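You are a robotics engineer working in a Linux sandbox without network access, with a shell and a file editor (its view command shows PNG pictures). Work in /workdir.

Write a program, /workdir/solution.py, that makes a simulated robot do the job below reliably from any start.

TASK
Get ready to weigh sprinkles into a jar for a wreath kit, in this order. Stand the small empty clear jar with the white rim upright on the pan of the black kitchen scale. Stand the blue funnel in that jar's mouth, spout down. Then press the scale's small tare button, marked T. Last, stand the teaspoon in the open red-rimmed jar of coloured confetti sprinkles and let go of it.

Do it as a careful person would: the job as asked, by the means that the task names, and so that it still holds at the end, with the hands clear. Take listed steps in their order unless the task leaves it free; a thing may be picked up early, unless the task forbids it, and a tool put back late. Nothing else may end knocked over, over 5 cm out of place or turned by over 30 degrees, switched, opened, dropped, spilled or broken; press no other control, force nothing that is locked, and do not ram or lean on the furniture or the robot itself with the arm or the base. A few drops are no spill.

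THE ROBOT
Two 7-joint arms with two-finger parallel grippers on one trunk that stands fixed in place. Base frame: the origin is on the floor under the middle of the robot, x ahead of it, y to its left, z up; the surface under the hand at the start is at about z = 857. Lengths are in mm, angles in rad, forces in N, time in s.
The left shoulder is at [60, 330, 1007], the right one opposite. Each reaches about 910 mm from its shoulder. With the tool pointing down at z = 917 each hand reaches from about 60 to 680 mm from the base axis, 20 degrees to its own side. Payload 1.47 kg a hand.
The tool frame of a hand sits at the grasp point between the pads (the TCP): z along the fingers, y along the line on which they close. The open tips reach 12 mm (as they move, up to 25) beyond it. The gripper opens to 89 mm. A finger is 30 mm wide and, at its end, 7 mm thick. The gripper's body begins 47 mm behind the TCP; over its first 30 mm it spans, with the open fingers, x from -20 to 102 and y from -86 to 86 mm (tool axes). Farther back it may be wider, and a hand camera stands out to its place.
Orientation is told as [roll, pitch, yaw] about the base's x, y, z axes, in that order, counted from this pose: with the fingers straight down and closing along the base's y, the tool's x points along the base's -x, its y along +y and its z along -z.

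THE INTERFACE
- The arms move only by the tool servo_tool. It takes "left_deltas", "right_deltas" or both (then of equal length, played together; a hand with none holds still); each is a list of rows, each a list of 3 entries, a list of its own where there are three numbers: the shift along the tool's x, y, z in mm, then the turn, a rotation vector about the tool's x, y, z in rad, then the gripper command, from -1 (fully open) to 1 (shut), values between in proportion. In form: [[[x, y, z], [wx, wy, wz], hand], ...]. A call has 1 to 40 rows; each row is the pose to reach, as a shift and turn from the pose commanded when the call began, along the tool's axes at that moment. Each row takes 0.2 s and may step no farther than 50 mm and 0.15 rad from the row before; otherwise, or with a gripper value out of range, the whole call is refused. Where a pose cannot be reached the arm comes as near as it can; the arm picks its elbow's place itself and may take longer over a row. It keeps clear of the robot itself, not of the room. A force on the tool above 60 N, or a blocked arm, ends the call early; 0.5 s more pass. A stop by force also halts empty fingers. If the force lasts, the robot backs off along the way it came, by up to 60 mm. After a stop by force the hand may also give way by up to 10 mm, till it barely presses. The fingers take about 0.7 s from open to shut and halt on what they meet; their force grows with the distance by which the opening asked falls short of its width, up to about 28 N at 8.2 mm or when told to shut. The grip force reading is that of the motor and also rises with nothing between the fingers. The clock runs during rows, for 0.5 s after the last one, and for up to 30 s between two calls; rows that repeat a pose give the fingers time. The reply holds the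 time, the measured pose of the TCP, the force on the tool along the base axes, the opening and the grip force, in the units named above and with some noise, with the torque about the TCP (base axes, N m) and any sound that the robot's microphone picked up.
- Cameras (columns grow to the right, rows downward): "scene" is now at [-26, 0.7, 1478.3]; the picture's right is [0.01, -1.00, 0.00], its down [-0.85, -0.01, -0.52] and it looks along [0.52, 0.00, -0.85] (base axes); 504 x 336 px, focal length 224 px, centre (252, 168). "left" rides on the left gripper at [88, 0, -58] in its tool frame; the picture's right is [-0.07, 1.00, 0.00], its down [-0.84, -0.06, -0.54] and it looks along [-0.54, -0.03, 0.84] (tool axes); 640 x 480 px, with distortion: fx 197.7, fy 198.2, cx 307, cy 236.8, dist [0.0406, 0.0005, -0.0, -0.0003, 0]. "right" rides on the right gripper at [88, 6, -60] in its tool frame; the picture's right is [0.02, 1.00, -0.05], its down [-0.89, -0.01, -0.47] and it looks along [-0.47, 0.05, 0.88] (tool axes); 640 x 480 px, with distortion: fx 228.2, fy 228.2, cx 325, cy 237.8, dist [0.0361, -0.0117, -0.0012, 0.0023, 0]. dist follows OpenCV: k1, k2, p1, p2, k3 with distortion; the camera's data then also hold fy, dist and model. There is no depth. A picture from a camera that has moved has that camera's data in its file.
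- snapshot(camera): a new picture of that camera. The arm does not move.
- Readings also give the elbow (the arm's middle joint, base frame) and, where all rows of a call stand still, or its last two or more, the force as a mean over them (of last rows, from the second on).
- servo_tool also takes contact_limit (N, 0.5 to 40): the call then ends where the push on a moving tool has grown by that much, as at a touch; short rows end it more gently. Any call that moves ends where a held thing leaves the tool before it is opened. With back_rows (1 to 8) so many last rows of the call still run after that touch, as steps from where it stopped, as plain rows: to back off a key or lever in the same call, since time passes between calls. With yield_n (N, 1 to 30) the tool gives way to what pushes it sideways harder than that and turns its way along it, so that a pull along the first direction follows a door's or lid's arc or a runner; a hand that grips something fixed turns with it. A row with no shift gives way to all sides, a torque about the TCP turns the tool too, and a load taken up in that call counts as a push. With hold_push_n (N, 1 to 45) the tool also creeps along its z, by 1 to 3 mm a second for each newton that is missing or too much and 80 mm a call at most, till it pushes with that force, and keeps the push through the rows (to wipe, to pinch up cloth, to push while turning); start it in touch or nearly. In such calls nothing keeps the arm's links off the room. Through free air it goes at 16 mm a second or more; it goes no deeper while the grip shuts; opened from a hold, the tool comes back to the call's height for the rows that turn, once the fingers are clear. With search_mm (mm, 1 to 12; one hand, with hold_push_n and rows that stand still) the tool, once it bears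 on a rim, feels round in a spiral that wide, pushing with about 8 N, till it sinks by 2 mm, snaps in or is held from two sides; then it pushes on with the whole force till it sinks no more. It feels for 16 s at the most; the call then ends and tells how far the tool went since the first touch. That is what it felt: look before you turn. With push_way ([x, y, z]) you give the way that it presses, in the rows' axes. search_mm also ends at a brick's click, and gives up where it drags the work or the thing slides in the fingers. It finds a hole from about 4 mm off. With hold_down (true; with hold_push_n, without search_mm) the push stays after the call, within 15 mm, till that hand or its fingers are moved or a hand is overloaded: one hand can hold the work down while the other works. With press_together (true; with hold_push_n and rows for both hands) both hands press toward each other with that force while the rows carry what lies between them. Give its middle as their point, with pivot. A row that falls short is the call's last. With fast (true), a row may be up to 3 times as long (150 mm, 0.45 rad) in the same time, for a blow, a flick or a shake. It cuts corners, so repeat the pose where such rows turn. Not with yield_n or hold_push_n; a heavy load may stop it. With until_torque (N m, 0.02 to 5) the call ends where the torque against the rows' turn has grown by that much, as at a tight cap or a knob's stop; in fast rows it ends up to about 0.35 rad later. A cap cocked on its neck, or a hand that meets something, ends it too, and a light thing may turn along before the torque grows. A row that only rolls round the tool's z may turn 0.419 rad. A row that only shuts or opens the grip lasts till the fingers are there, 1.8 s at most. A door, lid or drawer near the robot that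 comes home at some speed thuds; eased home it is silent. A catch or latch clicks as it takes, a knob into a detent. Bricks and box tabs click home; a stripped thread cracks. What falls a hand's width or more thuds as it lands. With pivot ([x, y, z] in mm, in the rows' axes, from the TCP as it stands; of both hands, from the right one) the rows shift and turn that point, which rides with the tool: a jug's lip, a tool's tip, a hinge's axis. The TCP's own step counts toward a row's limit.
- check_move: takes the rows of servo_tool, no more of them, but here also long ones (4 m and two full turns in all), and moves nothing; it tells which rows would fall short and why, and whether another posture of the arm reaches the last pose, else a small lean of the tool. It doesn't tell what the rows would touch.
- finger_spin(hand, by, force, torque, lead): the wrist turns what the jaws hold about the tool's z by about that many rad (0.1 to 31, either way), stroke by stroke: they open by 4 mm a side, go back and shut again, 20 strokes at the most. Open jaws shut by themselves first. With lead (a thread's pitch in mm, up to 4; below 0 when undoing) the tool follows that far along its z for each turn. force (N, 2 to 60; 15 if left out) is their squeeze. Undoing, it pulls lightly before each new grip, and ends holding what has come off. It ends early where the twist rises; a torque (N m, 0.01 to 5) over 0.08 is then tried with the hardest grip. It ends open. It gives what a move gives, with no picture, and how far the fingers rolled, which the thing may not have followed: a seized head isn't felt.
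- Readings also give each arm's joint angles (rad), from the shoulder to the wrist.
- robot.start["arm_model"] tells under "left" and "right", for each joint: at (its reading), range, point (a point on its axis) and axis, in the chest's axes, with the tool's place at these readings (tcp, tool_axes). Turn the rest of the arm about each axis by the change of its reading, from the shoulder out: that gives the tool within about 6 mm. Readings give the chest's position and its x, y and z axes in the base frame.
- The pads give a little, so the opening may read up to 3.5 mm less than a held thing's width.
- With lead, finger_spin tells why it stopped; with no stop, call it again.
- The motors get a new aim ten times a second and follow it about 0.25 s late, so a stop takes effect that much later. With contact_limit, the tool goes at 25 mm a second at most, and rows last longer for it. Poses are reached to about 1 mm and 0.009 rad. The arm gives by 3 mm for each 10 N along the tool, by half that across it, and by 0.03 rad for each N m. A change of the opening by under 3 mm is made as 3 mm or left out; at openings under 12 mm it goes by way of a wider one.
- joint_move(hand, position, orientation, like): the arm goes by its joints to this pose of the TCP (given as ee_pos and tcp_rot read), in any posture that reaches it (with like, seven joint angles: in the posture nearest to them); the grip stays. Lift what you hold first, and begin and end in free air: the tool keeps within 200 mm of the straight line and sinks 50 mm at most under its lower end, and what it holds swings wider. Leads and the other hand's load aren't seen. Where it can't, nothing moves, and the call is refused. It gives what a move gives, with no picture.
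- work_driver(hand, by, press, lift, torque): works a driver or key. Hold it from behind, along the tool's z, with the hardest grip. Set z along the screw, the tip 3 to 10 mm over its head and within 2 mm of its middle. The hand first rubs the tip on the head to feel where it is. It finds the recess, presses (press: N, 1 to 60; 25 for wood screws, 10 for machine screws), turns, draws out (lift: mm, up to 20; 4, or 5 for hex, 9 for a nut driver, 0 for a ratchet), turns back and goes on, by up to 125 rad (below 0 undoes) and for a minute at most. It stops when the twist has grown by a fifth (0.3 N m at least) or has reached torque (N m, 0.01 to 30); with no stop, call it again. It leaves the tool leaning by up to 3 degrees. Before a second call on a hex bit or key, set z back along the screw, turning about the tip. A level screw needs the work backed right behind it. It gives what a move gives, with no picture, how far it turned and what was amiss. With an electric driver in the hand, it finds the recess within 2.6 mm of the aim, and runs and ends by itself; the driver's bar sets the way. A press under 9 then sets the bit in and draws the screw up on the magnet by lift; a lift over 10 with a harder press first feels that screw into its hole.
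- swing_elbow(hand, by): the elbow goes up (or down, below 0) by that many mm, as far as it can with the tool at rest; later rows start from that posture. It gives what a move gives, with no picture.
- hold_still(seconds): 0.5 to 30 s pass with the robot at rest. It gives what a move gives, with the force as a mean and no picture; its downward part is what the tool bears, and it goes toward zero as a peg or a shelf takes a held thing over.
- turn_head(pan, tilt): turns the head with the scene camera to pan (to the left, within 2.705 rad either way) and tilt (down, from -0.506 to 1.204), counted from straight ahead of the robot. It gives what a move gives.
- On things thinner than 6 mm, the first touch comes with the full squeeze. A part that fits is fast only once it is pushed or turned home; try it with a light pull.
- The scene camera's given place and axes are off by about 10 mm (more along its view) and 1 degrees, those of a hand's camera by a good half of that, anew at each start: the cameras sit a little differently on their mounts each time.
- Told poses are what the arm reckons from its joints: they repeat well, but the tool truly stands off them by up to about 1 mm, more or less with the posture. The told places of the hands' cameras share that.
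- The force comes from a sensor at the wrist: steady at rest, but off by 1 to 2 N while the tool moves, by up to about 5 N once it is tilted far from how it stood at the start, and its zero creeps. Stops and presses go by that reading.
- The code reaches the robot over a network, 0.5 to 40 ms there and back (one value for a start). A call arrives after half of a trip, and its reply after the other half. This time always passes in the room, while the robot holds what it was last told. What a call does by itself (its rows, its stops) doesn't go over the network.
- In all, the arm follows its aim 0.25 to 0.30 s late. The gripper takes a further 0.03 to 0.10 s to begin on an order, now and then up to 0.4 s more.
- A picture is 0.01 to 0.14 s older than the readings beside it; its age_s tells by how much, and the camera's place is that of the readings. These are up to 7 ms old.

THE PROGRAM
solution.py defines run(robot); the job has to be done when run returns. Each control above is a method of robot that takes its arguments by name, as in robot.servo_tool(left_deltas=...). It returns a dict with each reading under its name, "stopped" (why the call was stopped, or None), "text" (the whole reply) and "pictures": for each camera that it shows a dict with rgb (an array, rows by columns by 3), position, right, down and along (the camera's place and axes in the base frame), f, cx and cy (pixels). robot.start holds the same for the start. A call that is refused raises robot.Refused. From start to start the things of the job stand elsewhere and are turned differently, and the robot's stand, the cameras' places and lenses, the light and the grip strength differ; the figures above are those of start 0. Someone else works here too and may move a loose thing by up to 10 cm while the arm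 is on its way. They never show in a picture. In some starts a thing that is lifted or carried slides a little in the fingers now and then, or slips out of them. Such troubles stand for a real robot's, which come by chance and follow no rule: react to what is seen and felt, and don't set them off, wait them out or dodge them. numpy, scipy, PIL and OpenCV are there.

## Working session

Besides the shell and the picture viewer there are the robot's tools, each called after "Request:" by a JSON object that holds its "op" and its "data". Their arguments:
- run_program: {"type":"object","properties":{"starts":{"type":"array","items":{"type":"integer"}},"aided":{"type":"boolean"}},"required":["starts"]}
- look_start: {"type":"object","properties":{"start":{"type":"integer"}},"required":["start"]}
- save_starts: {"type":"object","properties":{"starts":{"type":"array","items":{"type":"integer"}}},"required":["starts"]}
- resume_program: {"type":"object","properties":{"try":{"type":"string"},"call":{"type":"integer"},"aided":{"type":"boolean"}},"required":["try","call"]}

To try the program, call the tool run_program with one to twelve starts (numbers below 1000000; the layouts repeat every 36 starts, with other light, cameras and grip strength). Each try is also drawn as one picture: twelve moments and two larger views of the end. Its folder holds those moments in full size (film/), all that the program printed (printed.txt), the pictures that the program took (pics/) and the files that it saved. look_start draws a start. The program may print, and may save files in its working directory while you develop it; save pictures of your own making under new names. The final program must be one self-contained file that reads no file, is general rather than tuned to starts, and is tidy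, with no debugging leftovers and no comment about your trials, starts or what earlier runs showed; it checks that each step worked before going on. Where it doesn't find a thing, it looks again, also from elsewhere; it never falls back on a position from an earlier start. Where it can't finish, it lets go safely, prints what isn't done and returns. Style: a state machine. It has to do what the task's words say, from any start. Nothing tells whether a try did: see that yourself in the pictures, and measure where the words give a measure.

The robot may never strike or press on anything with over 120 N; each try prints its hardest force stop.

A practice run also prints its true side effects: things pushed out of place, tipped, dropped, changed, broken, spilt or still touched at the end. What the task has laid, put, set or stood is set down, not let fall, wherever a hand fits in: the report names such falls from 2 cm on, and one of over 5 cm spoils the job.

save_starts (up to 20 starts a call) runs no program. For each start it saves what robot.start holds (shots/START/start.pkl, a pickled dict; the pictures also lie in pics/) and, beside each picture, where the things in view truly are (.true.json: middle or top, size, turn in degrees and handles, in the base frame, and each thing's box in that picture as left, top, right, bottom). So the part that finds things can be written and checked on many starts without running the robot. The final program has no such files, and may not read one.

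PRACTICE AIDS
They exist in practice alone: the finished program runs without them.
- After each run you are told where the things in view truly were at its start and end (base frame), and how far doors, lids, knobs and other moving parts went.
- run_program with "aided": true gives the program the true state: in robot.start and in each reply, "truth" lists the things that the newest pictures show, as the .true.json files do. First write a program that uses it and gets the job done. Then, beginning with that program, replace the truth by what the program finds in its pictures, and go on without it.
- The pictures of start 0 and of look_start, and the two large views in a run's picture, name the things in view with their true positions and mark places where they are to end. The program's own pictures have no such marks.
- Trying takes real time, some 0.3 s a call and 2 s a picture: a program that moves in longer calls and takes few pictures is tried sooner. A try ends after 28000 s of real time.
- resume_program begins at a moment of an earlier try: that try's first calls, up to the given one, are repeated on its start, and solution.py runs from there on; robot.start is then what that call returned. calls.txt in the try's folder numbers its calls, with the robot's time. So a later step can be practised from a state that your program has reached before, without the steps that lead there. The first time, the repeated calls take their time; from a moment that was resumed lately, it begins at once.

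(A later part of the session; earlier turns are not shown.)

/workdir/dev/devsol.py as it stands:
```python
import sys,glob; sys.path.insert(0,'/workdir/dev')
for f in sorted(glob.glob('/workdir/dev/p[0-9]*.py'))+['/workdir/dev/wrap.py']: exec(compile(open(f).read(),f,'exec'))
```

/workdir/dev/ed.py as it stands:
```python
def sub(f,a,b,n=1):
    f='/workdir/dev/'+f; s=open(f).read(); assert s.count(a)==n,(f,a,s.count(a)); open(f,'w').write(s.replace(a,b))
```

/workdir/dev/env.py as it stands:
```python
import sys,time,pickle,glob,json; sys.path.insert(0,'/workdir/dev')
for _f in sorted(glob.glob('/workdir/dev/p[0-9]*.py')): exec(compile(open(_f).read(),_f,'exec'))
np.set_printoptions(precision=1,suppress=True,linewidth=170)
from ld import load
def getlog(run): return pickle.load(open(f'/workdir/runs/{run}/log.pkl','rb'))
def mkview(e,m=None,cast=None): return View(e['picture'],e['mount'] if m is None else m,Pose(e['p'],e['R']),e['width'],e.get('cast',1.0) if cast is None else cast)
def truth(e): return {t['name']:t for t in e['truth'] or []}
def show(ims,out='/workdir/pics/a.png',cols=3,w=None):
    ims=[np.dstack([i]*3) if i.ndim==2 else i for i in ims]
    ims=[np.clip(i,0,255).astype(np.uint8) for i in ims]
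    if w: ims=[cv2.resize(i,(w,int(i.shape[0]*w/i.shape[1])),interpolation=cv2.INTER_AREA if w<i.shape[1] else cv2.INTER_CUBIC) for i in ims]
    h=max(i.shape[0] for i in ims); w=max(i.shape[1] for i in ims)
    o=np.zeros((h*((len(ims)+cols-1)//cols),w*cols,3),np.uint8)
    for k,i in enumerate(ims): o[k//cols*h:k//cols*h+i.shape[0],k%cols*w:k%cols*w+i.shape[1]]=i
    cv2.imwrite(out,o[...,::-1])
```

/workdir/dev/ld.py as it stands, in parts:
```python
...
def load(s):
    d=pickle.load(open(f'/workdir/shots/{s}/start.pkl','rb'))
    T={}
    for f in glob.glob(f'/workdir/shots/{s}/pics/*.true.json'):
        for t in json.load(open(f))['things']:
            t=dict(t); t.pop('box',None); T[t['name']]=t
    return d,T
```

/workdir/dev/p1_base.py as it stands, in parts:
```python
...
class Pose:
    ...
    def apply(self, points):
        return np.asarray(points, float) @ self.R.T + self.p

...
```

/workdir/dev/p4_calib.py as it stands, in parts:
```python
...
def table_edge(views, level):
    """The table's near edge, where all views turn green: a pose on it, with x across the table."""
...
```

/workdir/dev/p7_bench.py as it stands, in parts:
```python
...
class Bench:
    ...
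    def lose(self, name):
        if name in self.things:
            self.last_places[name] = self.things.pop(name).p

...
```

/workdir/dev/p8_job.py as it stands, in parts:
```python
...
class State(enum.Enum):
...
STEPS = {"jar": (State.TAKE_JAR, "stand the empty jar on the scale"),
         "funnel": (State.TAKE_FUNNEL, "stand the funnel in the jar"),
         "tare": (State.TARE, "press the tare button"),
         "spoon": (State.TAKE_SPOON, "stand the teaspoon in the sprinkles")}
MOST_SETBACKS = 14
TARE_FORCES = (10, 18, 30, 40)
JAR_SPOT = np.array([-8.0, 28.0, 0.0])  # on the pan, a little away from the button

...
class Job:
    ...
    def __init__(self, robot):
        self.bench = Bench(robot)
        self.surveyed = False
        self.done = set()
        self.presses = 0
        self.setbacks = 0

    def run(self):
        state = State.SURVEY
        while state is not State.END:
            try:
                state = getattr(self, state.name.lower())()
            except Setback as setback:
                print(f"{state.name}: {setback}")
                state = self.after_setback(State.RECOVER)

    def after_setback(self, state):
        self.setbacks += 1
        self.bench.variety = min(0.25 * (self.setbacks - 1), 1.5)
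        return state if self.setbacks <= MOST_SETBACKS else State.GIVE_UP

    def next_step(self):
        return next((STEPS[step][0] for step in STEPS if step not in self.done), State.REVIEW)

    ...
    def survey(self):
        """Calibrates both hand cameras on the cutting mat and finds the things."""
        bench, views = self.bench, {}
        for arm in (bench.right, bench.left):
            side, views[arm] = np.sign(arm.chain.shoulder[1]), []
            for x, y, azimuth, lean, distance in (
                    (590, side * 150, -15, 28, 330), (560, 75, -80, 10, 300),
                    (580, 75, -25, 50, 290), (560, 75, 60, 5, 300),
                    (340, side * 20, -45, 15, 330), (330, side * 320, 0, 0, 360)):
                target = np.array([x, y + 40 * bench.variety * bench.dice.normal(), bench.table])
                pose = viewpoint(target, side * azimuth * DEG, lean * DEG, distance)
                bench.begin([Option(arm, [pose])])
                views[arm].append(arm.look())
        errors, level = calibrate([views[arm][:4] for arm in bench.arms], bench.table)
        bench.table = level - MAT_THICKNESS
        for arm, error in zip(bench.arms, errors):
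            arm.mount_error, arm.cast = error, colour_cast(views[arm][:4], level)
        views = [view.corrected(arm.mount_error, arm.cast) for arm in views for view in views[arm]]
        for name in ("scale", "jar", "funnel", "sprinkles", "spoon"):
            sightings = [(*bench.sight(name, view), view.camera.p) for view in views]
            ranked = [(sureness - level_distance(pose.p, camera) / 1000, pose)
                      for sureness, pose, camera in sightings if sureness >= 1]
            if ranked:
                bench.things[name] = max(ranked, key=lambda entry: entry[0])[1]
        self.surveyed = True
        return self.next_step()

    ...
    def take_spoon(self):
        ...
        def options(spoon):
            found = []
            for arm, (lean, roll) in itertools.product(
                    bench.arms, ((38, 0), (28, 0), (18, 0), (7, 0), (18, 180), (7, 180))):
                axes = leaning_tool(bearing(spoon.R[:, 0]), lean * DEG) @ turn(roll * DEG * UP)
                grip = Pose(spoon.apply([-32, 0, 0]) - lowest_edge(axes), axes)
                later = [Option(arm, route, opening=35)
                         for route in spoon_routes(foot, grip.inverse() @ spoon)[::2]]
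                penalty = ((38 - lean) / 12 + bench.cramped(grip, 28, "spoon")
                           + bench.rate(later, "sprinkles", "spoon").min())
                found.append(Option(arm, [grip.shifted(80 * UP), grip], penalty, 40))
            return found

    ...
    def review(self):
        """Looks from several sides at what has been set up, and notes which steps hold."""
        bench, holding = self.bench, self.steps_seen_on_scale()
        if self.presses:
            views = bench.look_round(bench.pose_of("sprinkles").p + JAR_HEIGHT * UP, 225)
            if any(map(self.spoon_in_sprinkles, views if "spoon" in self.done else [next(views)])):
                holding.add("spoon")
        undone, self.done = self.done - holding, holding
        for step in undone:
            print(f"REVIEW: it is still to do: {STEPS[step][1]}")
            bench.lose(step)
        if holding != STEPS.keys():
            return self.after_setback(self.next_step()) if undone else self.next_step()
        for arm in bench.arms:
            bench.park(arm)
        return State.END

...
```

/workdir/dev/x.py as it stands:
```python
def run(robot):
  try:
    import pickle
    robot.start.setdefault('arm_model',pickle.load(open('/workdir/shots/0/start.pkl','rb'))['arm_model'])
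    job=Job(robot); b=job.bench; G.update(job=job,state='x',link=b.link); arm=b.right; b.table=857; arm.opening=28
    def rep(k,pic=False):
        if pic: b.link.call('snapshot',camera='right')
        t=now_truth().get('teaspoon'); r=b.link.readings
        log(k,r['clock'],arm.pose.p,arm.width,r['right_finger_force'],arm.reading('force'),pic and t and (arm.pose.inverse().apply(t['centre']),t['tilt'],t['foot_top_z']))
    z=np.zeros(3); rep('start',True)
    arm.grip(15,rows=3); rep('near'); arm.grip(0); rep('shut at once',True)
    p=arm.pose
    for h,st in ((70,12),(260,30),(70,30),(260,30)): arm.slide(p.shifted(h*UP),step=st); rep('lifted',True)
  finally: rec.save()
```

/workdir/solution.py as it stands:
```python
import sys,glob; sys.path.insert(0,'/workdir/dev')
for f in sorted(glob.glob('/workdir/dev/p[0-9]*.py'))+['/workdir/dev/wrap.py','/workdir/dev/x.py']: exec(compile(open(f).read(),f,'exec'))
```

View /workdir/pics/a.png

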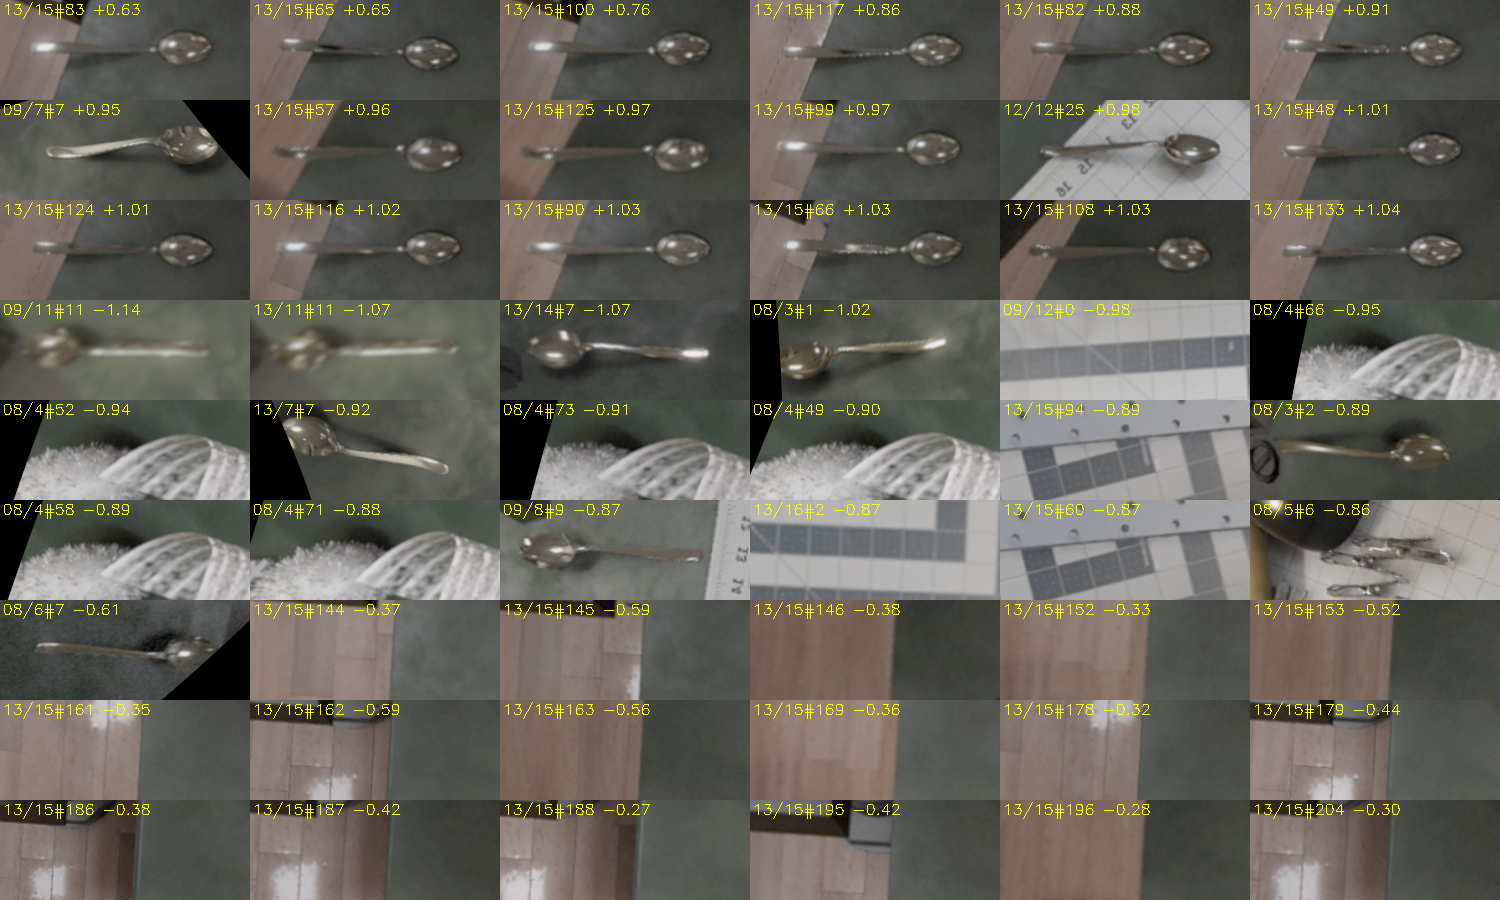

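```bash
cd /workdir/dev && cat > /tmp/e.py <<'EOF'
from ed import sub
sub('p8_job.py','''MOST_SETBACKS = 14
''','''MOST_SETBACKS, MOST_REPEATS = 16, 5
''')
sub('p8_job.py','''        self.setbacks = 0
''','''        self.setbacks = []
''')
sub('p8_job.py','''            except Setback as setback:
                print(f"{state.name}: {setback}")
                state = self.after_setback(State.RECOVER)

    def after_setback(self, state):
        self.setbacks += 1
        self.bench.variety = min(0.25 * (self.setbacks - 1), 1.5)
        return state if self.setbacks <= MOST_SETBACKS else State.GIVE_UP
''','''            except (Setback, ValueError, cv2.error) as setback:
                state = self.after_setback(f"{state.name}: {setback}", State.RECOVER)

    def after_setback(self, what, state):
        """Goes on to the state, with more varied choices, unless too much has gone wrong."""
        print(what)
        self.bench.variety = min(0.25 * len(self.setbacks), 1.5)
        self.setbacks.append(what)
        hopeless = len(self.setbacks) > MOST_SETBACKS or self.setbacks.count(what) > MOST_REPEATS
        return State.GIVE_UP if hopeless else state
''')
sub('p8_job.py','''        undone, self.done = self.done - holding, holding
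        for step in undone:
            print(f"REVIEW: it is still to do: {STEPS[step][1]}")
            bench.lose(step)
        if holding != STEPS.keys():
            return self.after_setback(self.next_step()) if undone else self.next_step()
''','''        undone, self.done = sorted(self.done - holding), holding
        for step in undone:
            bench.lose(step)
        if undone:
            return self.after_setback(f"REVIEW: to do again: {', '.join(undone)}", self.next_step())
        if holding != STEPS.keys():
            return self.next_step()
''')
EOF
PYTHONPATH=. python /tmp/e.py; cat fake.py
```

```text
# kinematic stand-in for the robot with perfect perception: checks the planners over many layouts
import os
os.environ['OMP_NUM_THREADS']=os.environ['OPENBLAS_NUM_THREADS']='1'
exec(open('/workdir/dev/env.py').read())
import multiprocessing, io, contextlib
cv2.setNumThreads(1)
START=load(0)[0]
class Fake:
    class Refused(Exception): pass
    def __init__(s):
        s.start=dict(START); s.r=dict(START)
        chest=Pose(np.array(START["chest position"]), np.array(START["chest axes"]).T)
        s.ch={h:Chain(START['arm_model'][h],chest) for h in('left','right')}
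    def put(s,h,q):
        p,R,_,_=s.ch[h].forward(q[None]); s.r[h+'_ee_pos']=p[0]; s.r[h+'_joint angles']=q
        s.r[h+'_tcp_rot']=Rotation.from_matrix(R[0]@TOOL_DOWN).as_euler('xyz'); s.r['stopped']=None; s.r['text']='click'
    def hold_still(s,**k): return s.r
    def joint_move(s,hand,position,orientation,like):
        q,ok=s.ch[hand].solve([Pose(np.array(position),Rotation.from_euler('xyz',orientation).as_matrix()@TOOL_DOWN)],[like])
        if not ok[0]: raise s.Refused('unreachable')
        s.put(hand,q[0]); return s.r
W={}
def slide(self,goal,step=30,turn_step=.1,contact_limit=None):
    f=self.link.robot; a=self.pose; q=self.posture[None]
    touch=contact_limit and step<=2
    if touch: goal=goal.shifted(8*UP)
    for t in np.linspace(0,1,7)[1:]:
        q,ok=self.chain.solve([between(a,goal,t)],q,8)
        b=W['job'].bench; o=b.other(self); c,r=o.chain.spheres(o.posture[None],o.width)
        held=[x.load.name for x in b.arms if x.load]
        g=Room(b.table,b.posts(),c[0],r).clearance(*self.chain.spheres(q,self.width))[0]
        if g<W['gap'][0]: W['gap']=(round(g),W['state'])
    f.put(self.side,q[0]); self.link.readings.update(f.r)
    return 'touch' if touch else None
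Arm.slide=slide
def grip(self,opening,rows=1):
    self.opening=opening; w=opening
    if opening==0: w={'take_jar':50,'take_funnel':12,'hand_over':7,'take_spoon':8}.get(W['state'],0)
    self.link.readings[self.side+'_finger_force']=25
    self.link.robot.r[self.side+'_grip_width']=self.link.readings[self.side+'_grip_width']=w
Arm.grip=grip
Arm.look=lambda s:None
Arm.command=lambda s,c,**a:s.link.call(c,**a)['stopped']
Bench.update=lambda s,n,v:0.0
Job.jar_on_pan=Job.funnel_in_jar=lambda s,v:True
Job.spoon_in_sprinkles=lambda s,v:'spoon' in s.done
Job.see_held_funnel=Job.see_held_spoon=Job.see_held_jar=lambda s,a:None
Outline.around=classmethod(lambda c,v,p:None)
def fit_funnel(o,g,*a): return 1.0,g
def with_tab(o,p): return p
def display_reads_zero(v,s): return True
def survey(self):
    self.bench.things=dict(W['things']); self.surveyed=True
    for a in self.bench.arms: self.bench.park(a)
    return self.next_step()
Job.survey=survey
_rate=Bench.rate
def rate(self,o,*a,**k):
    c=_rate(self,o,*a,**k); W['cost'][W['state']]=round(float(c.min()),1); return c
Bench.rate=rate
def layout(seed,lying=False):
    g=np.random.default_rng(seed); T=857.; U=g.uniform
    def P(x,y,z,yaw=None): return Pose(np.array([x,y,T+z]),turn((U(0,6.283) if yaw is None else yaw)*UP))
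    while 1:
        t=dict(scale=P(U(515,655),U(-235,-50),20),jar=P(U(470,740),U(-40,380),2),funnel=P(U(215,420),U(-490,-90),0),spoon=P(U(225,410),U(-130,260),0),sprinkles=P(U(220,470),U(0,480),0))
        if lying:
            ax=np.cos(22*DEG)*heading(U(0,6.283))-np.sin(22*DEG)*UP
            t['funnel']=Pose(at_height(t['funnel'].p,T+55),axes_from(ax,-UP)@turn(U(0.7,5.5)*UP))
        R=dict(scale=115,jar=35,funnel=70,spoon=60,sprinkles=35)
        if all(level_distance(t[a].p,t[b].p)>R[a]+R[b] for a,b in itertools.combinations(R,2)): return t
def trial(seed):
    W.update(things=layout(seed,'lying' in sys.argv),gap=(99,''),cost={},state='survey'); job=W['job']=Job(Fake()); state=State.SURVEY; t0=time.time()
    try:
        while state is not State.END:
            W['state']=state.name.lower(); state=getattr(job,W['state'])()
        res='ok'
    except Setback as e: res=f"FAIL {W['state']} {e}"
    if res!='ok' or W['gap'][0]<3 or max(W['cost'].values())>8 or 'all' in sys.argv:
        print(seed,res,W['gap'],{k:v for k,v in W['cost'].items() if v>5},' '.join(f"{k[:3]}{p.p[:2].astype(int)}{bearing(p.R[:,2 if k=='funnel' and 'lying' in sys.argv else 0])/DEG:.0f}" for k,p in W['things'].items()),'%.0fs'%(time.time()-t0),flush=True)
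    return res=='ok'
if __name__=='__main__':
    with multiprocessing.Pool(os.cpu_count()) as pool: r=pool.map(trial,eval(sys.argv[1]),1)
    print(sum(r),'of',len(r))
```

```bash
cd /workdir && cp dev/devsol.py solution.py && time python dev/fake.py "range(0,80)"
```

```text
12 FAIL take_spoon no clear way to do the step is in reach (5, 'take_jar') {'take_spoon': inf} sca[550 -59]68 jar[518 106]83 fun[ 352 -443]-37 spo[ 383 -128]-165 spr[246 123]150 4s
47 ok (-3, 'place_spoon') {} sca[618 -95]167 jar[498 366]115 fun[ 256 -146]-175 spo[258 162]-75 spr[358 394]-140 5s
79 of 80
real	3m28.347s
user	6m48.392s
sys	0m1.072s
```

```bash
cd /workdir && grep -h -A3 PLACE_SPOON runs/013_*/log.txt | grep look | cut -c1-150 | head -12; python - <<'EOF'
import json,glob,numpy as np
for s in range(20):
    T={}
    for f in glob.glob(f'/workdir/shots/{s}/pics/*.true.json'):
        j=json.load(open(f))
        for t in (j if isinstance(j,list) else j.get('things',[])): T[t['name']]=t
    try: print(s, round(np.hypot(*(np.array(T['teaspoon']['centre'])-T['kitchen scale']['centre'])[:2])), end=' | ')
    except Exception as e: print(s,'?',end=' | ')
EOF
```

```text
   look#38 l [ 367.4  403.3 1039.9] w8.1 Fz-0.1 spoon@[ 364.3  420.5 1001.1] err[ 0.3 -3.5  2.1] tilt87 inhand[13.2 -0.3 44. ]
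   look#38 l [ 346.7  464.2 1044.3] w7.9 Fz-0.7 spoon@[ 328.4  471.1 1010.6] err[-0.6 -1.9 -0.4] tilt84 inhand[15.6 -2.3 35.4]
   look#39 r [ 457.6  243.  1044.8] w8.1 Fz0.5 spoon@[ 471.5  254.  1006.5] err[ 0.5 -1.  -0.5] tilt83 inhand[13.5  0.5 39.6]
   look#44 l [ 430.4  347.2 1029.2] w8.0 Fz-0.2 spoon@[ 411.6  347.2 1001.2] err[ 0.6 -0.8  2.2] tilt83 inhand[18.8 -0.6 30.6]
   look#28 l [ 235.6  109.2 1042. ] w8.1 Fz-0.8 spoon@[ 226.1  125.  1013.9] err[-0.9 -1.   0.9] tilt82 inhand[17.8 -0.9 29.7]
   look#28 r [ 270.8   49.9 1036.3] w8.0 Fz-0.1 spoon@[254.   56.4 997.5] err[-0.  -0.6  0.5] tilt83 inhand[14.3 -0.9 40.9]
0 226 | 1 309 | 2 353 | 3 411 | 4 415 | 5 374 | 6 297 | 7 276 | 8 273 | 9 278 | 10 ? | 11 396 | 12 330 | 13 273 | 14 265 | 15 333 | 16 318 | 17 408 | 18 394 | 19 379 | 
```

```bash
cd /workdir/dev && cat > /tmp/e.py <<'EOF'
from ed import sub
sub('p8_job.py','''            for arm, (lean, roll) in itertools.product(
                    bench.arms, ((38, 0), (28, 0), (18, 0), (7, 0), (18, 180), (7, 180))):
''','''            for arm, (lean, roll, along) in itertools.product(bench.arms, SPOON_GRIPS):
''')
sub('p8_job.py','''spoon.apply([-32, 0, 0]) - lowest''','''spoon.apply([along, 0, 0]) - lowest''')
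sub('p8_job.py','''JAR_SPOT = ''','''# Lean and roll of the tool in degrees, and the place along the handle.
SPOON_GRIPS = ((38, 0, -32), (28, 0, -32), (18, 0, -32), (7, 0, -32), (3, 0, -18),
               (18, 180, -32), (7, 180, -32))
JAR_SPOT = ''')
EOF
PYTHONPATH=. python /tmp/e.py; cd ..; python dev/fake.py "[12,47]" all
```

```text
47 ok (-3, 'place_spoon') {} sca[618 -95]167 jar[498 366]115 fun[ 256 -146]-175 spo[258 162]-75 spr[358 394]-140 5s
12 ok (5, 'place_spoon') {'take_spoon': 7.7} sca[550 -59]68 jar[518 106]83 fun[ 352 -443]-37 spo[ 383 -128]-165 spr[246 123]150 6s
2 of 2
```

Request:
{"op": "run_program", "data": {"starts": [15,14,17,18], "aided": true}}

```text
start 15: the program crashed; ended at 64 s after 52 calls; force stops 0; side effects: none; picture: runs/017_start15/film.png
truly, at the start (base frame, mm): empty kit jar middle [717.0, 54.0, 884.0], turned 145.0 degrees; kitchen scale pan top [597.0, -134.0, 872.0], turned 90.0 degrees; funnel middle [357.0, -268.0, 914.0], turned -3.0 degrees; kitchen scale tare button middle [701.0, -79.0, 873.0], slid to -0.0 (shut 0.0, open 2.0); teaspoon middle [342.0, 56.0, 859.0], turned 178.0 degrees; confetti sprinkles jar middle [423.0, 347.0, 882.0], turned -98.0 degrees; kitchen scale middle [615.0, -134.0, 863.0], turned 90.0 degrees
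truly, at the end (base frame, mm): empty kit jar middle [717.0, 54.0, 884.0], turned 145.0 degrees; kitchen scale pan top [597.0, -134.0, 872.0], turned 90.0 degrees; funnel middle [357.0, -268.0, 914.0], turned -3.0 degrees; teaspoon middle [342.0, 56.0, 859.0], turned 178.0 degrees; confetti sprinkles jar middle [423.0, 347.0, 882.0], turned -98.0 degrees; left mouse button middle [689.0, 565.0, 878.0], slid to -0.0 (shut 0.0, open 1.0); red hat mesh square middle [663.0, -383.0, 879.0], its own corners [[530.0, -343.0, 915.0], [533.0, -424.0, 930.0], [795.0, -419.0, 932.0], [792.0, -332.0, 916.0]], 54% lying open
truly, parts that move: kitchen scale tare button slides from 0 (shut) to 2 (open) mm: -0 at the start, -0 to -0 on the way, -0 at the end; scroll wheel turns from 0 (shut) to 360 (open) degrees: 0 at the start, 0 to 0 on the way, 0 at the end; left mouse button slides from 0 (shut) to 1 (open) mm: -0 at the start, -0 to -0 on the way, -0 at the end; right mouse button slides from 0 (shut) to 1 (open) mm: -0 at the start, -0 to -0 on the way, -0 at the end; wire clip jaw turns from 0 (shut) to 30 (open) degrees: -0 at the start, -0 to -0 on the way, -0 at the end
Traceback (most recent call last):
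  File "/workdir/dev/wrap.py", line 81, in run
    try: _run(robot)
         ~~~~^^^^^^^
  File "/workdir/dev/p8_job.py", line 495, in run
    Job(robot).run()
    ~~~~~~~~~~~~~~^^
  File "/workdir/dev/p8_job.py", line 71, in run
    state = getattr(self, state.name.lower())()
  File "/workdir/dev/wrap.py", line 72, in f
    try: r=old(self)
           ~~~^^^^^^
  File "/workdir/dev/p8_job.py", line 226, in survey
    sightings = [(*bench.sight(name, view), view.camera.p) for view in views]
                   ~~~~~~~~~~~^^^^^^^^^^^^
  File "/workdir/dev/wrap.py", line 37, in sight
    r=_sight(self,*a,**k); G['score']=r[0]; return r
  File "/workdir/dev/p7_bench.py", line 213, in sight
    score, pose = rough.search(
                  ~~~~~~~~~~~~^
  File "/workdir/dev/p5_find.py", line 35, in search
    barred = ~allowed(inner.points())
              ~~~~~~~^^^^^^^^^^^^^^^^
  File "/workdir/dev/p7_bench.py", line 215, in <lambda>
    lambda spots: self.on_table(spots) & (name == "scale" or self.off_scale(spots) > 24))
                  ~~~~~~~~~~~~~^^^^^^^
  File "/workdir/dev/p7_bench.py", line 67, in on_table
    inward, aside, _ = np.moveaxis(self.edge.inverse().apply(points), -1, 0)
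                                   ^^^^^^^^^^^^^^^^^
AttributeError: 'NoneType' object has no attribute 'inverse'

start 14: the program crashed; ended at 62 s after 52 calls; force stops 0; side effects: none; picture: runs/017_start14/film.png
truly, at the start (base frame, mm): empty kit jar middle [573.0, 213.0, 889.0], turned -76.0 degrees; kitchen scale pan top [612.0, -103.0, 877.0], turned -101.0 degrees; funnel middle [379.0, -106.0, 919.0], turned 160.0 degrees; kitchen scale tare button middle [500.0, -138.0, 878.0], slid to -0.0 (shut 0.0, open 2.0); teaspoon middle [388.0, 68.0, 864.0], turned 107.0 degrees; confetti sprinkles jar middle [464.0, 247.0, 887.0], turned 127.0 degrees; kitchen scale middle [594.0, -99.0, 868.0], turned -101.0 degrees
truly, at the end (base frame, mm): empty kit jar middle [573.0, 213.0, 889.0], turned -76.0 degrees; kitchen scale pan top [612.0, -103.0, 877.0], turned -101.0 degrees; funnel middle [379.0, -106.0, 919.0], turned 160.0 degrees; kitchen scale tare button middle [500.0, -138.0, 878.0], slid to -0.0 (shut 0.0, open 2.0); teaspoon middle [388.0, 68.0, 864.0], turned 107.0 degrees; confetti sprinkles jar middle [464.0, 247.0, 887.0], turned 127.0 degrees; mesh square middle [688.0, -522.0, 884.0], its own corners [[553.0, -493.0, 920.0], [563.0, -573.0, 935.0], [823.0, -547.0, 937.0], [813.0, -461.0, 921.0]], 54% lying open; red hat mesh square middle [647.0, -347.0, 884.0], its own corners [[514.0, -309.0, 920.0], [519.0, -389.0, 935.0], [780.0, -382.0, 937.0], [776.0, -295.0, 921.0]], 54% lying open
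truly, parts that move: kitchen scale tare button slides from 0 (shut) to 2 (open) mm: -0 at the start, -0 to -0 on the way, -0 at the end; left mouse button slides from 0 (shut) to 1 (open) mm: -0 at the start, -0 to -0 on the way, -0 at the end; scroll wheel turns from 0 (shut) to 360 (open) degrees: 0 at the start, 0 to 0 on the way, 0 at the end; right mouse button slides from 0 (shut) to 1 (open) mm: -0 at the start, -0 to -0 on the way, -0 at the end
Traceback (most recent call last):
  File "/workdir/dev/wrap.py", line 81, in run
    try: _run(robot)
         ~~~~^^^^^^^
  File "/workdir/dev/p8_job.py", line 495, in run
    Job(robot).run()
    ~~~~~~~~~~~~~~^^
  File "/workdir/dev/p8_job.py", line 71, in run
    state = getattr(self, state.name.lower())()
  File "/workdir/dev/wrap.py", line 72, in f
    try: r=old(self)
           ~~~^^^^^^
  File "/workdir/dev/p8_job.py", line 226, in survey
    sightings = [(*bench.sight(name, view), view.camera.p) for view in views]
                   ~~~~~~~~~~~^^^^^^^^^^^^
  File "/workdir/dev/wrap.py", line 37, in sight
    r=_sight(self,*a,**k); G['score']=r[0]; return r
  File "/workdir/dev/p7_bench.py", line 213, in sight
    score, pose = rough.search(
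                  ~~~~~~~~~~~~^
  File "/workdir/dev/p5_find.py", line 35, in search
    barred = ~allowed(inner.points())
              ~~~~~~~^^^^^^^^^^^^^^^^
  File "/workdir/dev/p7_bench.py", line 215, in <lambda>
    lambda spots: self.on_table(spots) & (name == "scale" or self.off_scale(spots) > 24))
                  ~~~~~~~~~~~~~^^^^^^^
  File "/workdir/dev/p7_bench.py", line 67, in on_table
    inward, aside, _ = np.moveaxis(self.edge.inverse().apply(points), -1, 0)
                                   ^^^^^^^^^^^^^^^^^
AttributeError: 'NoneType' object has no attribute 'inverse'

start 17: the program crashed; ended at 60 s after 51 calls; force stops 0; side effects: none; picture: runs/017_start17/film.png
truly, at the start (base frame, mm): empty kit jar middle [701.0, 10.0, 896.0], turned -84.0 degrees; kitchen scale pan top [569.0, -162.0, 884.0], turned 163.0 degrees; funnel middle [259.0, -194.0, 926.0], turned 7.0 degrees; kitchen scale tare button middle [547.0, -46.0, 885.0], slid to -0.0 (shut 0.0, open 2.0); teaspoon middle [260.0, 116.0, 871.0], turned 66.0 degrees; confetti sprinkles jar middle [427.0, 348.0, 894.0], turned -90.0 degrees; kitchen scale middle [574.0, -144.0, 875.0], turned 163.0 degrees
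truly, at the end (base frame, mm): empty kit jar middle [701.0, 10.0, 896.0], turned -84.0 degrees; kitchen scale pan top [569.0, -162.0, 884.0], turned 163.0 degrees; funnel middle [259.0, -194.0, 926.0], turned 7.0 degrees; teaspoon middle [260.0, 116.0, 871.0], turned 66.0 degrees; confetti sprinkles jar middle [427.0, 348.0, 894.0], turned -90.0 degrees; red hat mesh square middle [592.0, -399.0, 891.0], its own corners [[463.0, -349.0, 927.0], [460.0, -429.0, 942.0], [722.0, -445.0, 944.0], [725.0, -358.0, 928.0]], 54% lying open; mesh square middle [617.0, -577.0, 891.0], its own corners [[485.0, -536.0, 927.0], [488.0, -616.0, 942.0], [750.0, -614.0, 944.0], [747.0, -527.0, 928.0]], 54% lying open; left mouse button middle [693.0, 544.0, 890.0], slid to -0.0 (shut 0.0, open 1.0)
truly, parts that move: kitchen scale tare button slides from 0 (shut) to 2 (open) mm: -0 at the start, -0 to -0 on the way, -0 at the end; scroll wheel turns from 0 (shut) to 360 (open) degrees: 0 at the start, 0 to 0 on the way, 0 at the end; left mouse button slides from 0 (shut) to 1 (open) mm: -0 at the start, -0 to -0 on the way, -0 at the end; right mouse button slides from 0 (shut) to 1 (open) mm: -0 at the start, -0 to -0 on the way, -0 at the end
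Traceback (most recent call last):
  File "/workdir/dev/wrap.py", line 81, in run
    try: _run(robot)
         ~~~~^^^^^^^
  File "/workdir/dev/p8_job.py", line 495, in run
    Job(robot).run()
    ~~~~~~~~~~~~~~^^
  File "/workdir/dev/p8_job.py", line 71, in run
    state = getattr(self, state.name.lower())()
  File "/workdir/dev/wrap.py", line 72, in f
    try: r=old(self)
           ~~~^^^^^^
  File "/workdir/dev/p8_job.py", line 226, in survey
    sightings = [(*bench.sight(name, view), view.camera.p) for view in views]
                   ~~~~~~~~~~~^^^^^^^^^^^^
  File "/workdir/dev/wrap.py", line 37, in sight
    r=_sight(self,*a,**k); G['score']=r[0]; return r
  File "/workdir/dev/p7_bench.py", line 213, in sight
    score, pose = rough.search(
                  ~~~~~~~~~~~~^
  File "/workdir/dev/p5_find.py", line 35, in search
    barred = ~allowed(inner.points())
              ~~~~~~~^^^^^^^^^^^^^^^^
  File "/workdir/dev/p7_bench.py", line 215, in <lambda>
    lambda spots: self.on_table(spots) & (name == "scale" or self.off_scale(spots) > 24))
                  ~~~~~~~~~~~~~^^^^^^^
  File "/workdir/dev/p7_bench.py", line 67, in on_table
    inward, aside, _ = np.moveaxis(self.edge.inverse().apply(points), -1, 0)
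                                   ^^^^^^^^^^^^^^^^^
AttributeError: 'NoneType' object has no attribute 'inverse'

start 18: the program crashed; ended at 61 s after 52 calls; force stops 0; side effects: none; picture: runs/017_start18/film.png
truly, at the start (base frame, mm): empty kit jar middle [689.0, 119.0, 885.0], turned 4.0 degrees; kitchen scale pan top [621.0, -109.0, 873.0], turned 4.0 degrees; funnel middle [403.0, -407.0, 916.0], turned -49.0 degrees; kitchen scale tare button middle [683.0, -209.0, 874.0], slid to -0.0 (shut 0.0, open 2.0); teaspoon middle [325.0, 131.0, 860.0], turned -32.0 degrees; confetti sprinkles jar middle [324.0, 367.0, 883.0], turned 80.0 degrees; kitchen scale middle [623.0, -127.0, 864.0], turned 4.0 degrees
truly, at the end (base frame, mm): empty kit jar middle [689.0, 119.0, 885.0], turned 4.0 degrees; kitchen scale pan top [621.0, -109.0, 873.0], turned 4.0 degrees; funnel middle [403.0, -407.0, 916.0], turned -49.0 degrees; teaspoon middle [325.0, 131.0, 860.0], turned -32.0 degrees; confetti sprinkles jar middle [324.0, 367.0, 883.0], turned 80.0 degrees; left mouse button middle [679.0, 566.0, 879.0], slid to -0.0 (shut 0.0, open 1.0); right mouse button middle [676.0, 594.0, 879.0], slid to -0.0 (shut 0.0, open 1.0); red hat mesh square middle [671.0, -383.0, 880.0], its own corners [[538.0, -345.0, 916.0], [543.0, -426.0, 932.0], [804.0, -416.0, 934.0], [799.0, -329.0, 917.0]], 54% lying open
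truly, parts that move: kitchen scale tare button slides from 0 (shut) to 2 (open) mm: -0 at the start, -0 to -0 on the way, -0 at the end; scroll wheel turns from 0 (shut) to 360 (open) degrees: 0 at the start, 0 to 0 on the way, 0 at the end; left mouse button slides from 0 (shut) to 1 (open) mm: -0 at the start, -0 to -0 on the way, -0 at the end; right mouse button slides from 0 (shut) to 1 (open) mm: -0 at the start, -0 to -0 on the way, -0 at the end; wire clip jaw turns from 0 (shut) to 30 (open) degrees: -0 at the start, -0 to -0 on the way, -0 at the end; wire clip jaw turns from 0 (shut) to 30 (open) degrees: -0 at the start, -0 to -0 on the way, -0 at the end
Traceback (most recent call last):
  File "/workdir/dev/wrap.py", line 81, in run
    try: _run(robot)
         ~~~~^^^^^^^
  File "/workdir/dev/p8_job.py", line 495, in run
    Job(robot).run()
    ~~~~~~~~~~~~~~^^
  File "/workdir/dev/p8_job.py", line 71, in run
    state = getattr(self, state.name.lower())()
  File "/workdir/dev/wrap.py", line 72, in f
    try: r=old(self)
           ~~~^^^^^^
  File "/workdir/dev/p8_job.py", line 226, in survey
    sightings = [(*bench.sight(name, view), view.camera.p) for view in views]
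                   ~~~~~~~~~~~^^^^^^^^^^^^
  File "/workdir/dev/wrap.py", line 37, in sight
    r=_sight(self,*a,**k); G['score']=r[0]; return r
  File "/workdir/dev/p7_bench.py", line 213, in sight
    score, pose = rough.search(
                  ~~~~~~~~~~~~^
  File "/workdir/dev/p5_find.py", line 35, in search
    barred = ~allowed(inner.points())
              ~~~~~~~^^^^^^^^^^^^^^^^
  File "/workdir/dev/p7_bench.py", line 215, in <lambda>
    lambda spots: self.on_table(spots) & (name == "scale" or self.off_scale(spots) > 24))
                  ~~~~~~~~~~~~~^^^^^^^
  File "/workdir/dev/p7_bench.py", line 67, in on_table
    inward, aside, _ = np.moveaxis(self.edge.inverse().apply(points), -1, 0)
                                   ^^^^^^^^^^^^^^^^^
AttributeError: 'NoneType' object has no attribute 'inverse'
```

```bash
cd /workdir/dev && cat > /tmp/e.py <<'EOF'
from ed import sub
sub('p8_job.py','''        for name in ("scale", "jar", "funnel", "sprinkles", "spoon"):
''','''        bench.edge = table_edge(views, bench.table)
        for name in ("scale", "jar", "funnel", "sprinkles", "spoon"):
''')
EOF
PYTHONPATH=. python /tmp/e.py; rm -rf ../runs/017_*/log.pkl
```

```text
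(no output)
```

Request:
{"op": "run_program", "data": {"starts": [15], "aided": true}}

```text
start 15: the program ran to its end; ended at 317 s after 189 calls; force stops 0; side effects: none; picture: runs/018_start15/film.png
truly, at the start (base frame, mm): empty kit jar middle [717.0, 54.0, 884.0], turned 145.0 degrees; kitchen scale pan top [597.0, -134.0, 872.0], turned 90.0 degrees; funnel middle [357.0, -268.0, 914.0], turned -3.0 degrees; kitchen scale tare button middle [701.0, -79.0, 873.0], slid to -0.0 (shut 0.0, open 2.0); teaspoon middle [342.0, 56.0, 859.0], turned 178.0 degrees; confetti sprinkles jar middle [423.0, 347.0, 882.0], turned -98.0 degrees; kitchen scale middle [615.0, -134.0, 863.0], turned 90.0 degrees
truly, at the end (base frame, mm): empty kit jar middle [588.0, -143.0, 902.0], turned 126.0 degrees; kitchen scale pan top [597.0, -134.0, 872.0], turned 90.0 degrees; funnel middle [585.0, -151.0, 938.0], turned -119.0 degrees; teaspoon middle [409.0, 371.0, 923.0], turned -60.0 degrees; confetti sprinkles jar middle [423.0, 348.0, 882.0], turned -98.0 degrees; red hat mesh square middle [663.0, -383.0, 879.0], its own corners [[530.0, -343.0, 915.0], [533.0, -424.0, 930.0], [795.0, -419.0, 932.0], [792.0, -332.0, 916.0]], 54% lying open; left mouse button middle [689.0, 565.0, 878.0], slid to -0.0 (shut 0.0, open 1.0); right mouse button middle [686.0, 594.0, 878.0], slid to -0.0 (shut 0.0, open 1.0)
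truly, parts that move: kitchen scale tare button slides from 0 (shut) to 2 (open) mm: -0 at the start, -0 to -0 on the way, -0 at the end; scroll wheel turns from 0 (shut) to 360 (open) degrees: 0 at the start, 0 to 0 on the way, 0 at the end; left mouse button slides from 0 (shut) to 1 (open) mm: -0 at the start, -0 to -0 on the way, -0 at the end; right mouse button slides from 0 (shut) to 1 (open) mm: -0 at the start, -0 to -0 on the way, -0 at the end; wire clip jaw turns from 0 (shut) to 30 (open) degrees: -0 at the start, -0 to -0 on the way, -0 at the end
TARE: the button did not click at 10 N
```

```bash
cd /workdir && cut -c1-170 runs/018_start15/log.txt | grep -v plan
```

```text
SURVEY t0.0 call0
   table 852.2 scale[ 614.8 -133.3  863.2] jar[716.8  54.9 884.2] funnel[ 355.6 -266.7  914.9] sprinkles[422.2 347.1 882.2] spoon[344.5  56.6 859.4]
TAKE_JAR t62.2 call53
   look#12 l [670.9  74.7 969.1] w80.0 f0.0 Fz0.0 
     update moved 0.8 score 2.00 jar@[716.1  54.4 884.2] err[-0.9  0.4  0.2] tilt0
PLACE_JAR t95.6 call61
   look#13 l [ 587.8 -142.5  931.8] w50.4 f27.4 Fz0.0 jar@[ 587.7 -142.1  928.2] err[-0.3 -0.1  0.2] tilt0 inhand[-2.2 -0.5  3.1]
     update moved 0.0 score 2.00 scale@[ 614.8 -133.3  863.2] err[-0.2  0.7  0.2] tilt0
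   stop call66 t105.6 [587.5, -142.1, 905.8] stopped in row 17 (left hand): the force on the tool changed by as much as 
   look#14 l [ 547.7 -106.4  990.2] w80.0 f0.0 Fz0.4 
     update moved 0.0 score 2.00 scale@[ 614.8 -133.3  863.2] err[-0.2  0.7  0.2] tilt0
     jar_on_pan True sure 2.00 jar@[ 587.3 -141.9  902.2] err[-0.7  0.1  0.2] tilt0
TAKE_FUNNEL t112.1 call70
   look#15 r [ 336.7 -214.2 1018.1] w88.8 f0.0 Fz0.2 
     update moved 1.4 score 1.31 funnel@[ 356.9 -266.6  915.2] err[-0.1  1.4  1.2] tilt0
HAND_OVER t131.0 call80
   look#16 r [ 330.5 -320.7  953.4] w17.6 f28.3 Fz0.0 funnel@[ 339.6 -277.1  957.4] err[-0.4 -1.1  1.4] tilt95 inhand[-27.3  -9.2  35.5]
   look#17 l [ 329.1 -173.8 1065. ] w44.4 f0.0 Fz0.5 
     fit 0.74 tilt95.3 tip[ 328.  -336.9  954.1] funnel@[ 339.5 -274.8  958.1] err[-0.5  1.2  2.1] tilt95
PLACE_FUNNEL t163.5 call98
   look#18 l [ 331.  -223.8 1019.4] w6.8 f27.4 Fz0.3 funnel@[ 339.4 -274.9  957.7] err[-1.6  2.1  0.7] tilt96 inhand[ 11.7 -18.9  79.6]
     fit 0.77 tilt93.8 tip[ 328.8 -337.9  953.1] funnel@[ 340.4 -275.7  954.6] err[-0.6  1.3 -2.4] tilt96
   look#19 l [ 544.1 -100.4 1072.2] w6.4 f27.1 Fz0.0 funnel@[ 582.4 -149.8 1016.8] err[ 3.4 -4.8 -0.2] tilt179 inhand[  9.9 -16.9  76.6]
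     fit 0.80 tilt179.6 tip[ 582.  -135.8  955.2] funnel@[ 577.5 -145.2 1017.6] err[-1.5 -0.2  0.6] tilt179
     jar_on_pan True sure 1.91 jar@[ 586.9 -142.4  902.2] err[-1.1 -0.4  0.2] tilt0
   look#20 l [ 549.1 -106.5 1071.4] w6.4 f27.2 Fz0.0 funnel@[ 582.3 -151.6 1017. ] err[-1.7 -0.6  1. ] tilt179 inhand[  9.4 -16.5  76.9]
     fit 0.80 tilt179.8 tip[ 586.2 -142.5  954.6] funnel@[ 581.9 -151.4 1017.1] err[-2.1 -0.4  1.1] tilt179
     jar_on_pan True sure 1.91 jar@[ 587.  -142.5  902.2] err[-1.  -0.5  0.2] tilt0
   look#21 l [ 549.1 -107.  1031.3] w6.4 f27.4 Fz0.2 funnel@[ 581.9 -151.9  977. ] err[-0.1 -2.9 -1. ] tilt179 inhand[  8.9 -15.   73.4]
     fit 0.77 tilt179.2 tip[ 583.1 -140.6  916.7] funnel@[ 579.4 -149.8  979.2] err[-2.6 -0.8  1.2] tilt179
   stop call113 t189.9 [552.3, -108.0, 990.3] stopped in row 20 (left hand): the force on the tool changed by as much as 
   look#22 l [ 551.7 -108.2  990.7] w6.4 f27.5 Fz1.4 funnel@[ 582.7 -151.4  939.3] err[-1.3 -0.4  1.3] tilt180 inhand[ 10.1 -14.4  73.1]
     fit 0.77 tilt179.6 tip[ 588.5 -141.9  876.4] funnel@[ 583.9 -151.2  938.8] err[-0.1 -0.2  0.8] tilt180
   look#23 l [ 522.4  -82.4 1048.3] w29.6 f0.1 Fz0.3 
     fit 0.86 tilt178.9 tip[ 590.6 -143.8  874.7] funnel@[ 579.5 -143.3  937. ] err[-5.5  7.7 -1. ] tilt180
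TARE t196.8 call119
   look#24 l [700.9 -79.  963.8] w0.0 f22.5 Fz0.4 
     update moved 0.0 score 1.91 scale@[ 614.8 -133.3  863.2] err[-0.2  0.7  0.2] tilt0
   stop call127 t212.4 [701.7, -78.6, 902.9] stopped in row 23 (left hand): the force on the tool changed by as much as 
  SETBACK the button did not click at 10 N
RECOVER t214.3 call128
REVIEW t223.0 call132
   look#25 r [ 645.2 -141.8 1161.4] w88.4 f0.0 Fz0.4 
     update moved 0.0 score 1.91 scale@[ 614.8 -133.3  863.2] err[-0.2  0.7  0.2] tilt0
     zero False
     jar_on_pan False sure 0.40 jar@[ 587.  -142.5  902.2] err[-1.   0.5  0.2] tilt0
     fit 0.91 tilt175.2 tip[ 583.9 -148.4  874.9] funnel@[ 577.3 -144.4  937.7] err[-7.7  6.6 -0.3] tilt180
   look#26 l [ 386.8  345.4 1046.5] w88.8 f0.0 Fz0.1 
     update moved 0.1 score 1.96 sprinkles@[422.2 347.2 882.2] err[-0.8  0.2  0.2] tilt0
     gap 0.09
     handle 0.12
TARE t232.3 call141
   look#27 l [700.6 -79.  963.9] w0.0 f19.8 Fz0.3 
     update moved 0.0 score 1.96 scale@[ 614.8 -133.3  863.2] err[-0.2  0.7  0.2] tilt0
   stop call149 t251.9 [701.8, -78.7, 902.8] stopped in row 30 (left hand): the force on the tool changed by as much as  heard: click
   look#28 l [701.6 -79.  961.6] w0.0 f20.4 Fz0.1 
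     zero True
TAKE_SPOON t254.9 call152
   look#29 l [381.   54.3 961.2] w40.0 f0.0 Fz0.1 
     update moved 5.4 score 1.37 spoon@[341.5  57.4 859.4] err[-0.5  1.4  0.4] tilt0
   stop call160 t271.4 [377.2, 56.7, 880.9] stopped in row 16 (left hand): the force on the tool changed by as much as 
PLACE_SPOON t275.1 call163
   look#30 l [ 398.1  390.6 1038.2] w8.0 f27.8 Fz-0.3 spoon@[400.4 386.  996.4] err[ 1.4 -3.  -0.6] tilt53 inhand[10.3  0.4 39.9]
     update moved 0.4 score 1.71 sprinkles@[422.2 346.8 882.2] err[-0.8 -0.2  0.2] tilt0
   look#31 l [427.4 338.2 979.8] w8.0 f28.0 Fz-0.3 spoon@[418.1 353.2 941.6] err[ 0.1 -2.8 -1.4] tilt85 inhand[11.  -0.6 40.5]
     update moved 0.9 score 1.38 sprinkles@[422.5 347.7 882.2] err[-0.5  0.7  0.2] tilt0
REVIEW t301.3 call176
   look#32 r [ 645.4 -140.5 1161.1] w88.4 f0.0 Fz0.5 
     update moved 0.0 score 1.38 scale@[ 614.8 -133.3  863.2] err[-0.2  0.7  0.2] tilt0
     zero True
     jar_on_pan False sure 0.42 jar@[ 587.  -142.5  902.2] err[-1.   0.5  0.2] tilt0
     fit 0.92 tilt175.2 tip[ 583.6 -148.   874.8] funnel@[ 577.2 -144.1  937.6] err[-7.8  6.9 -0.4] tilt180
   look#33 l [ 386.6  346.2 1046. ] w88.8 f0.0 Fz0.2 
     update moved 0.3 score 1.73 sprinkles@[422.3 347.5 882.2] err[-0.7 -0.5  0.2] tilt0
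     gap 0.70
     handle 1.00
END jar[588.0, -143.0, 902.0] tilt0 funnel[585.0, -151.0, 938.0] tilt180 spoon[409.0, 371.0, 923.0] tilt64 sprinkles[423.0, 348.0, 882.0] tilt0 scale[615.0, -134.0, 863.0
```

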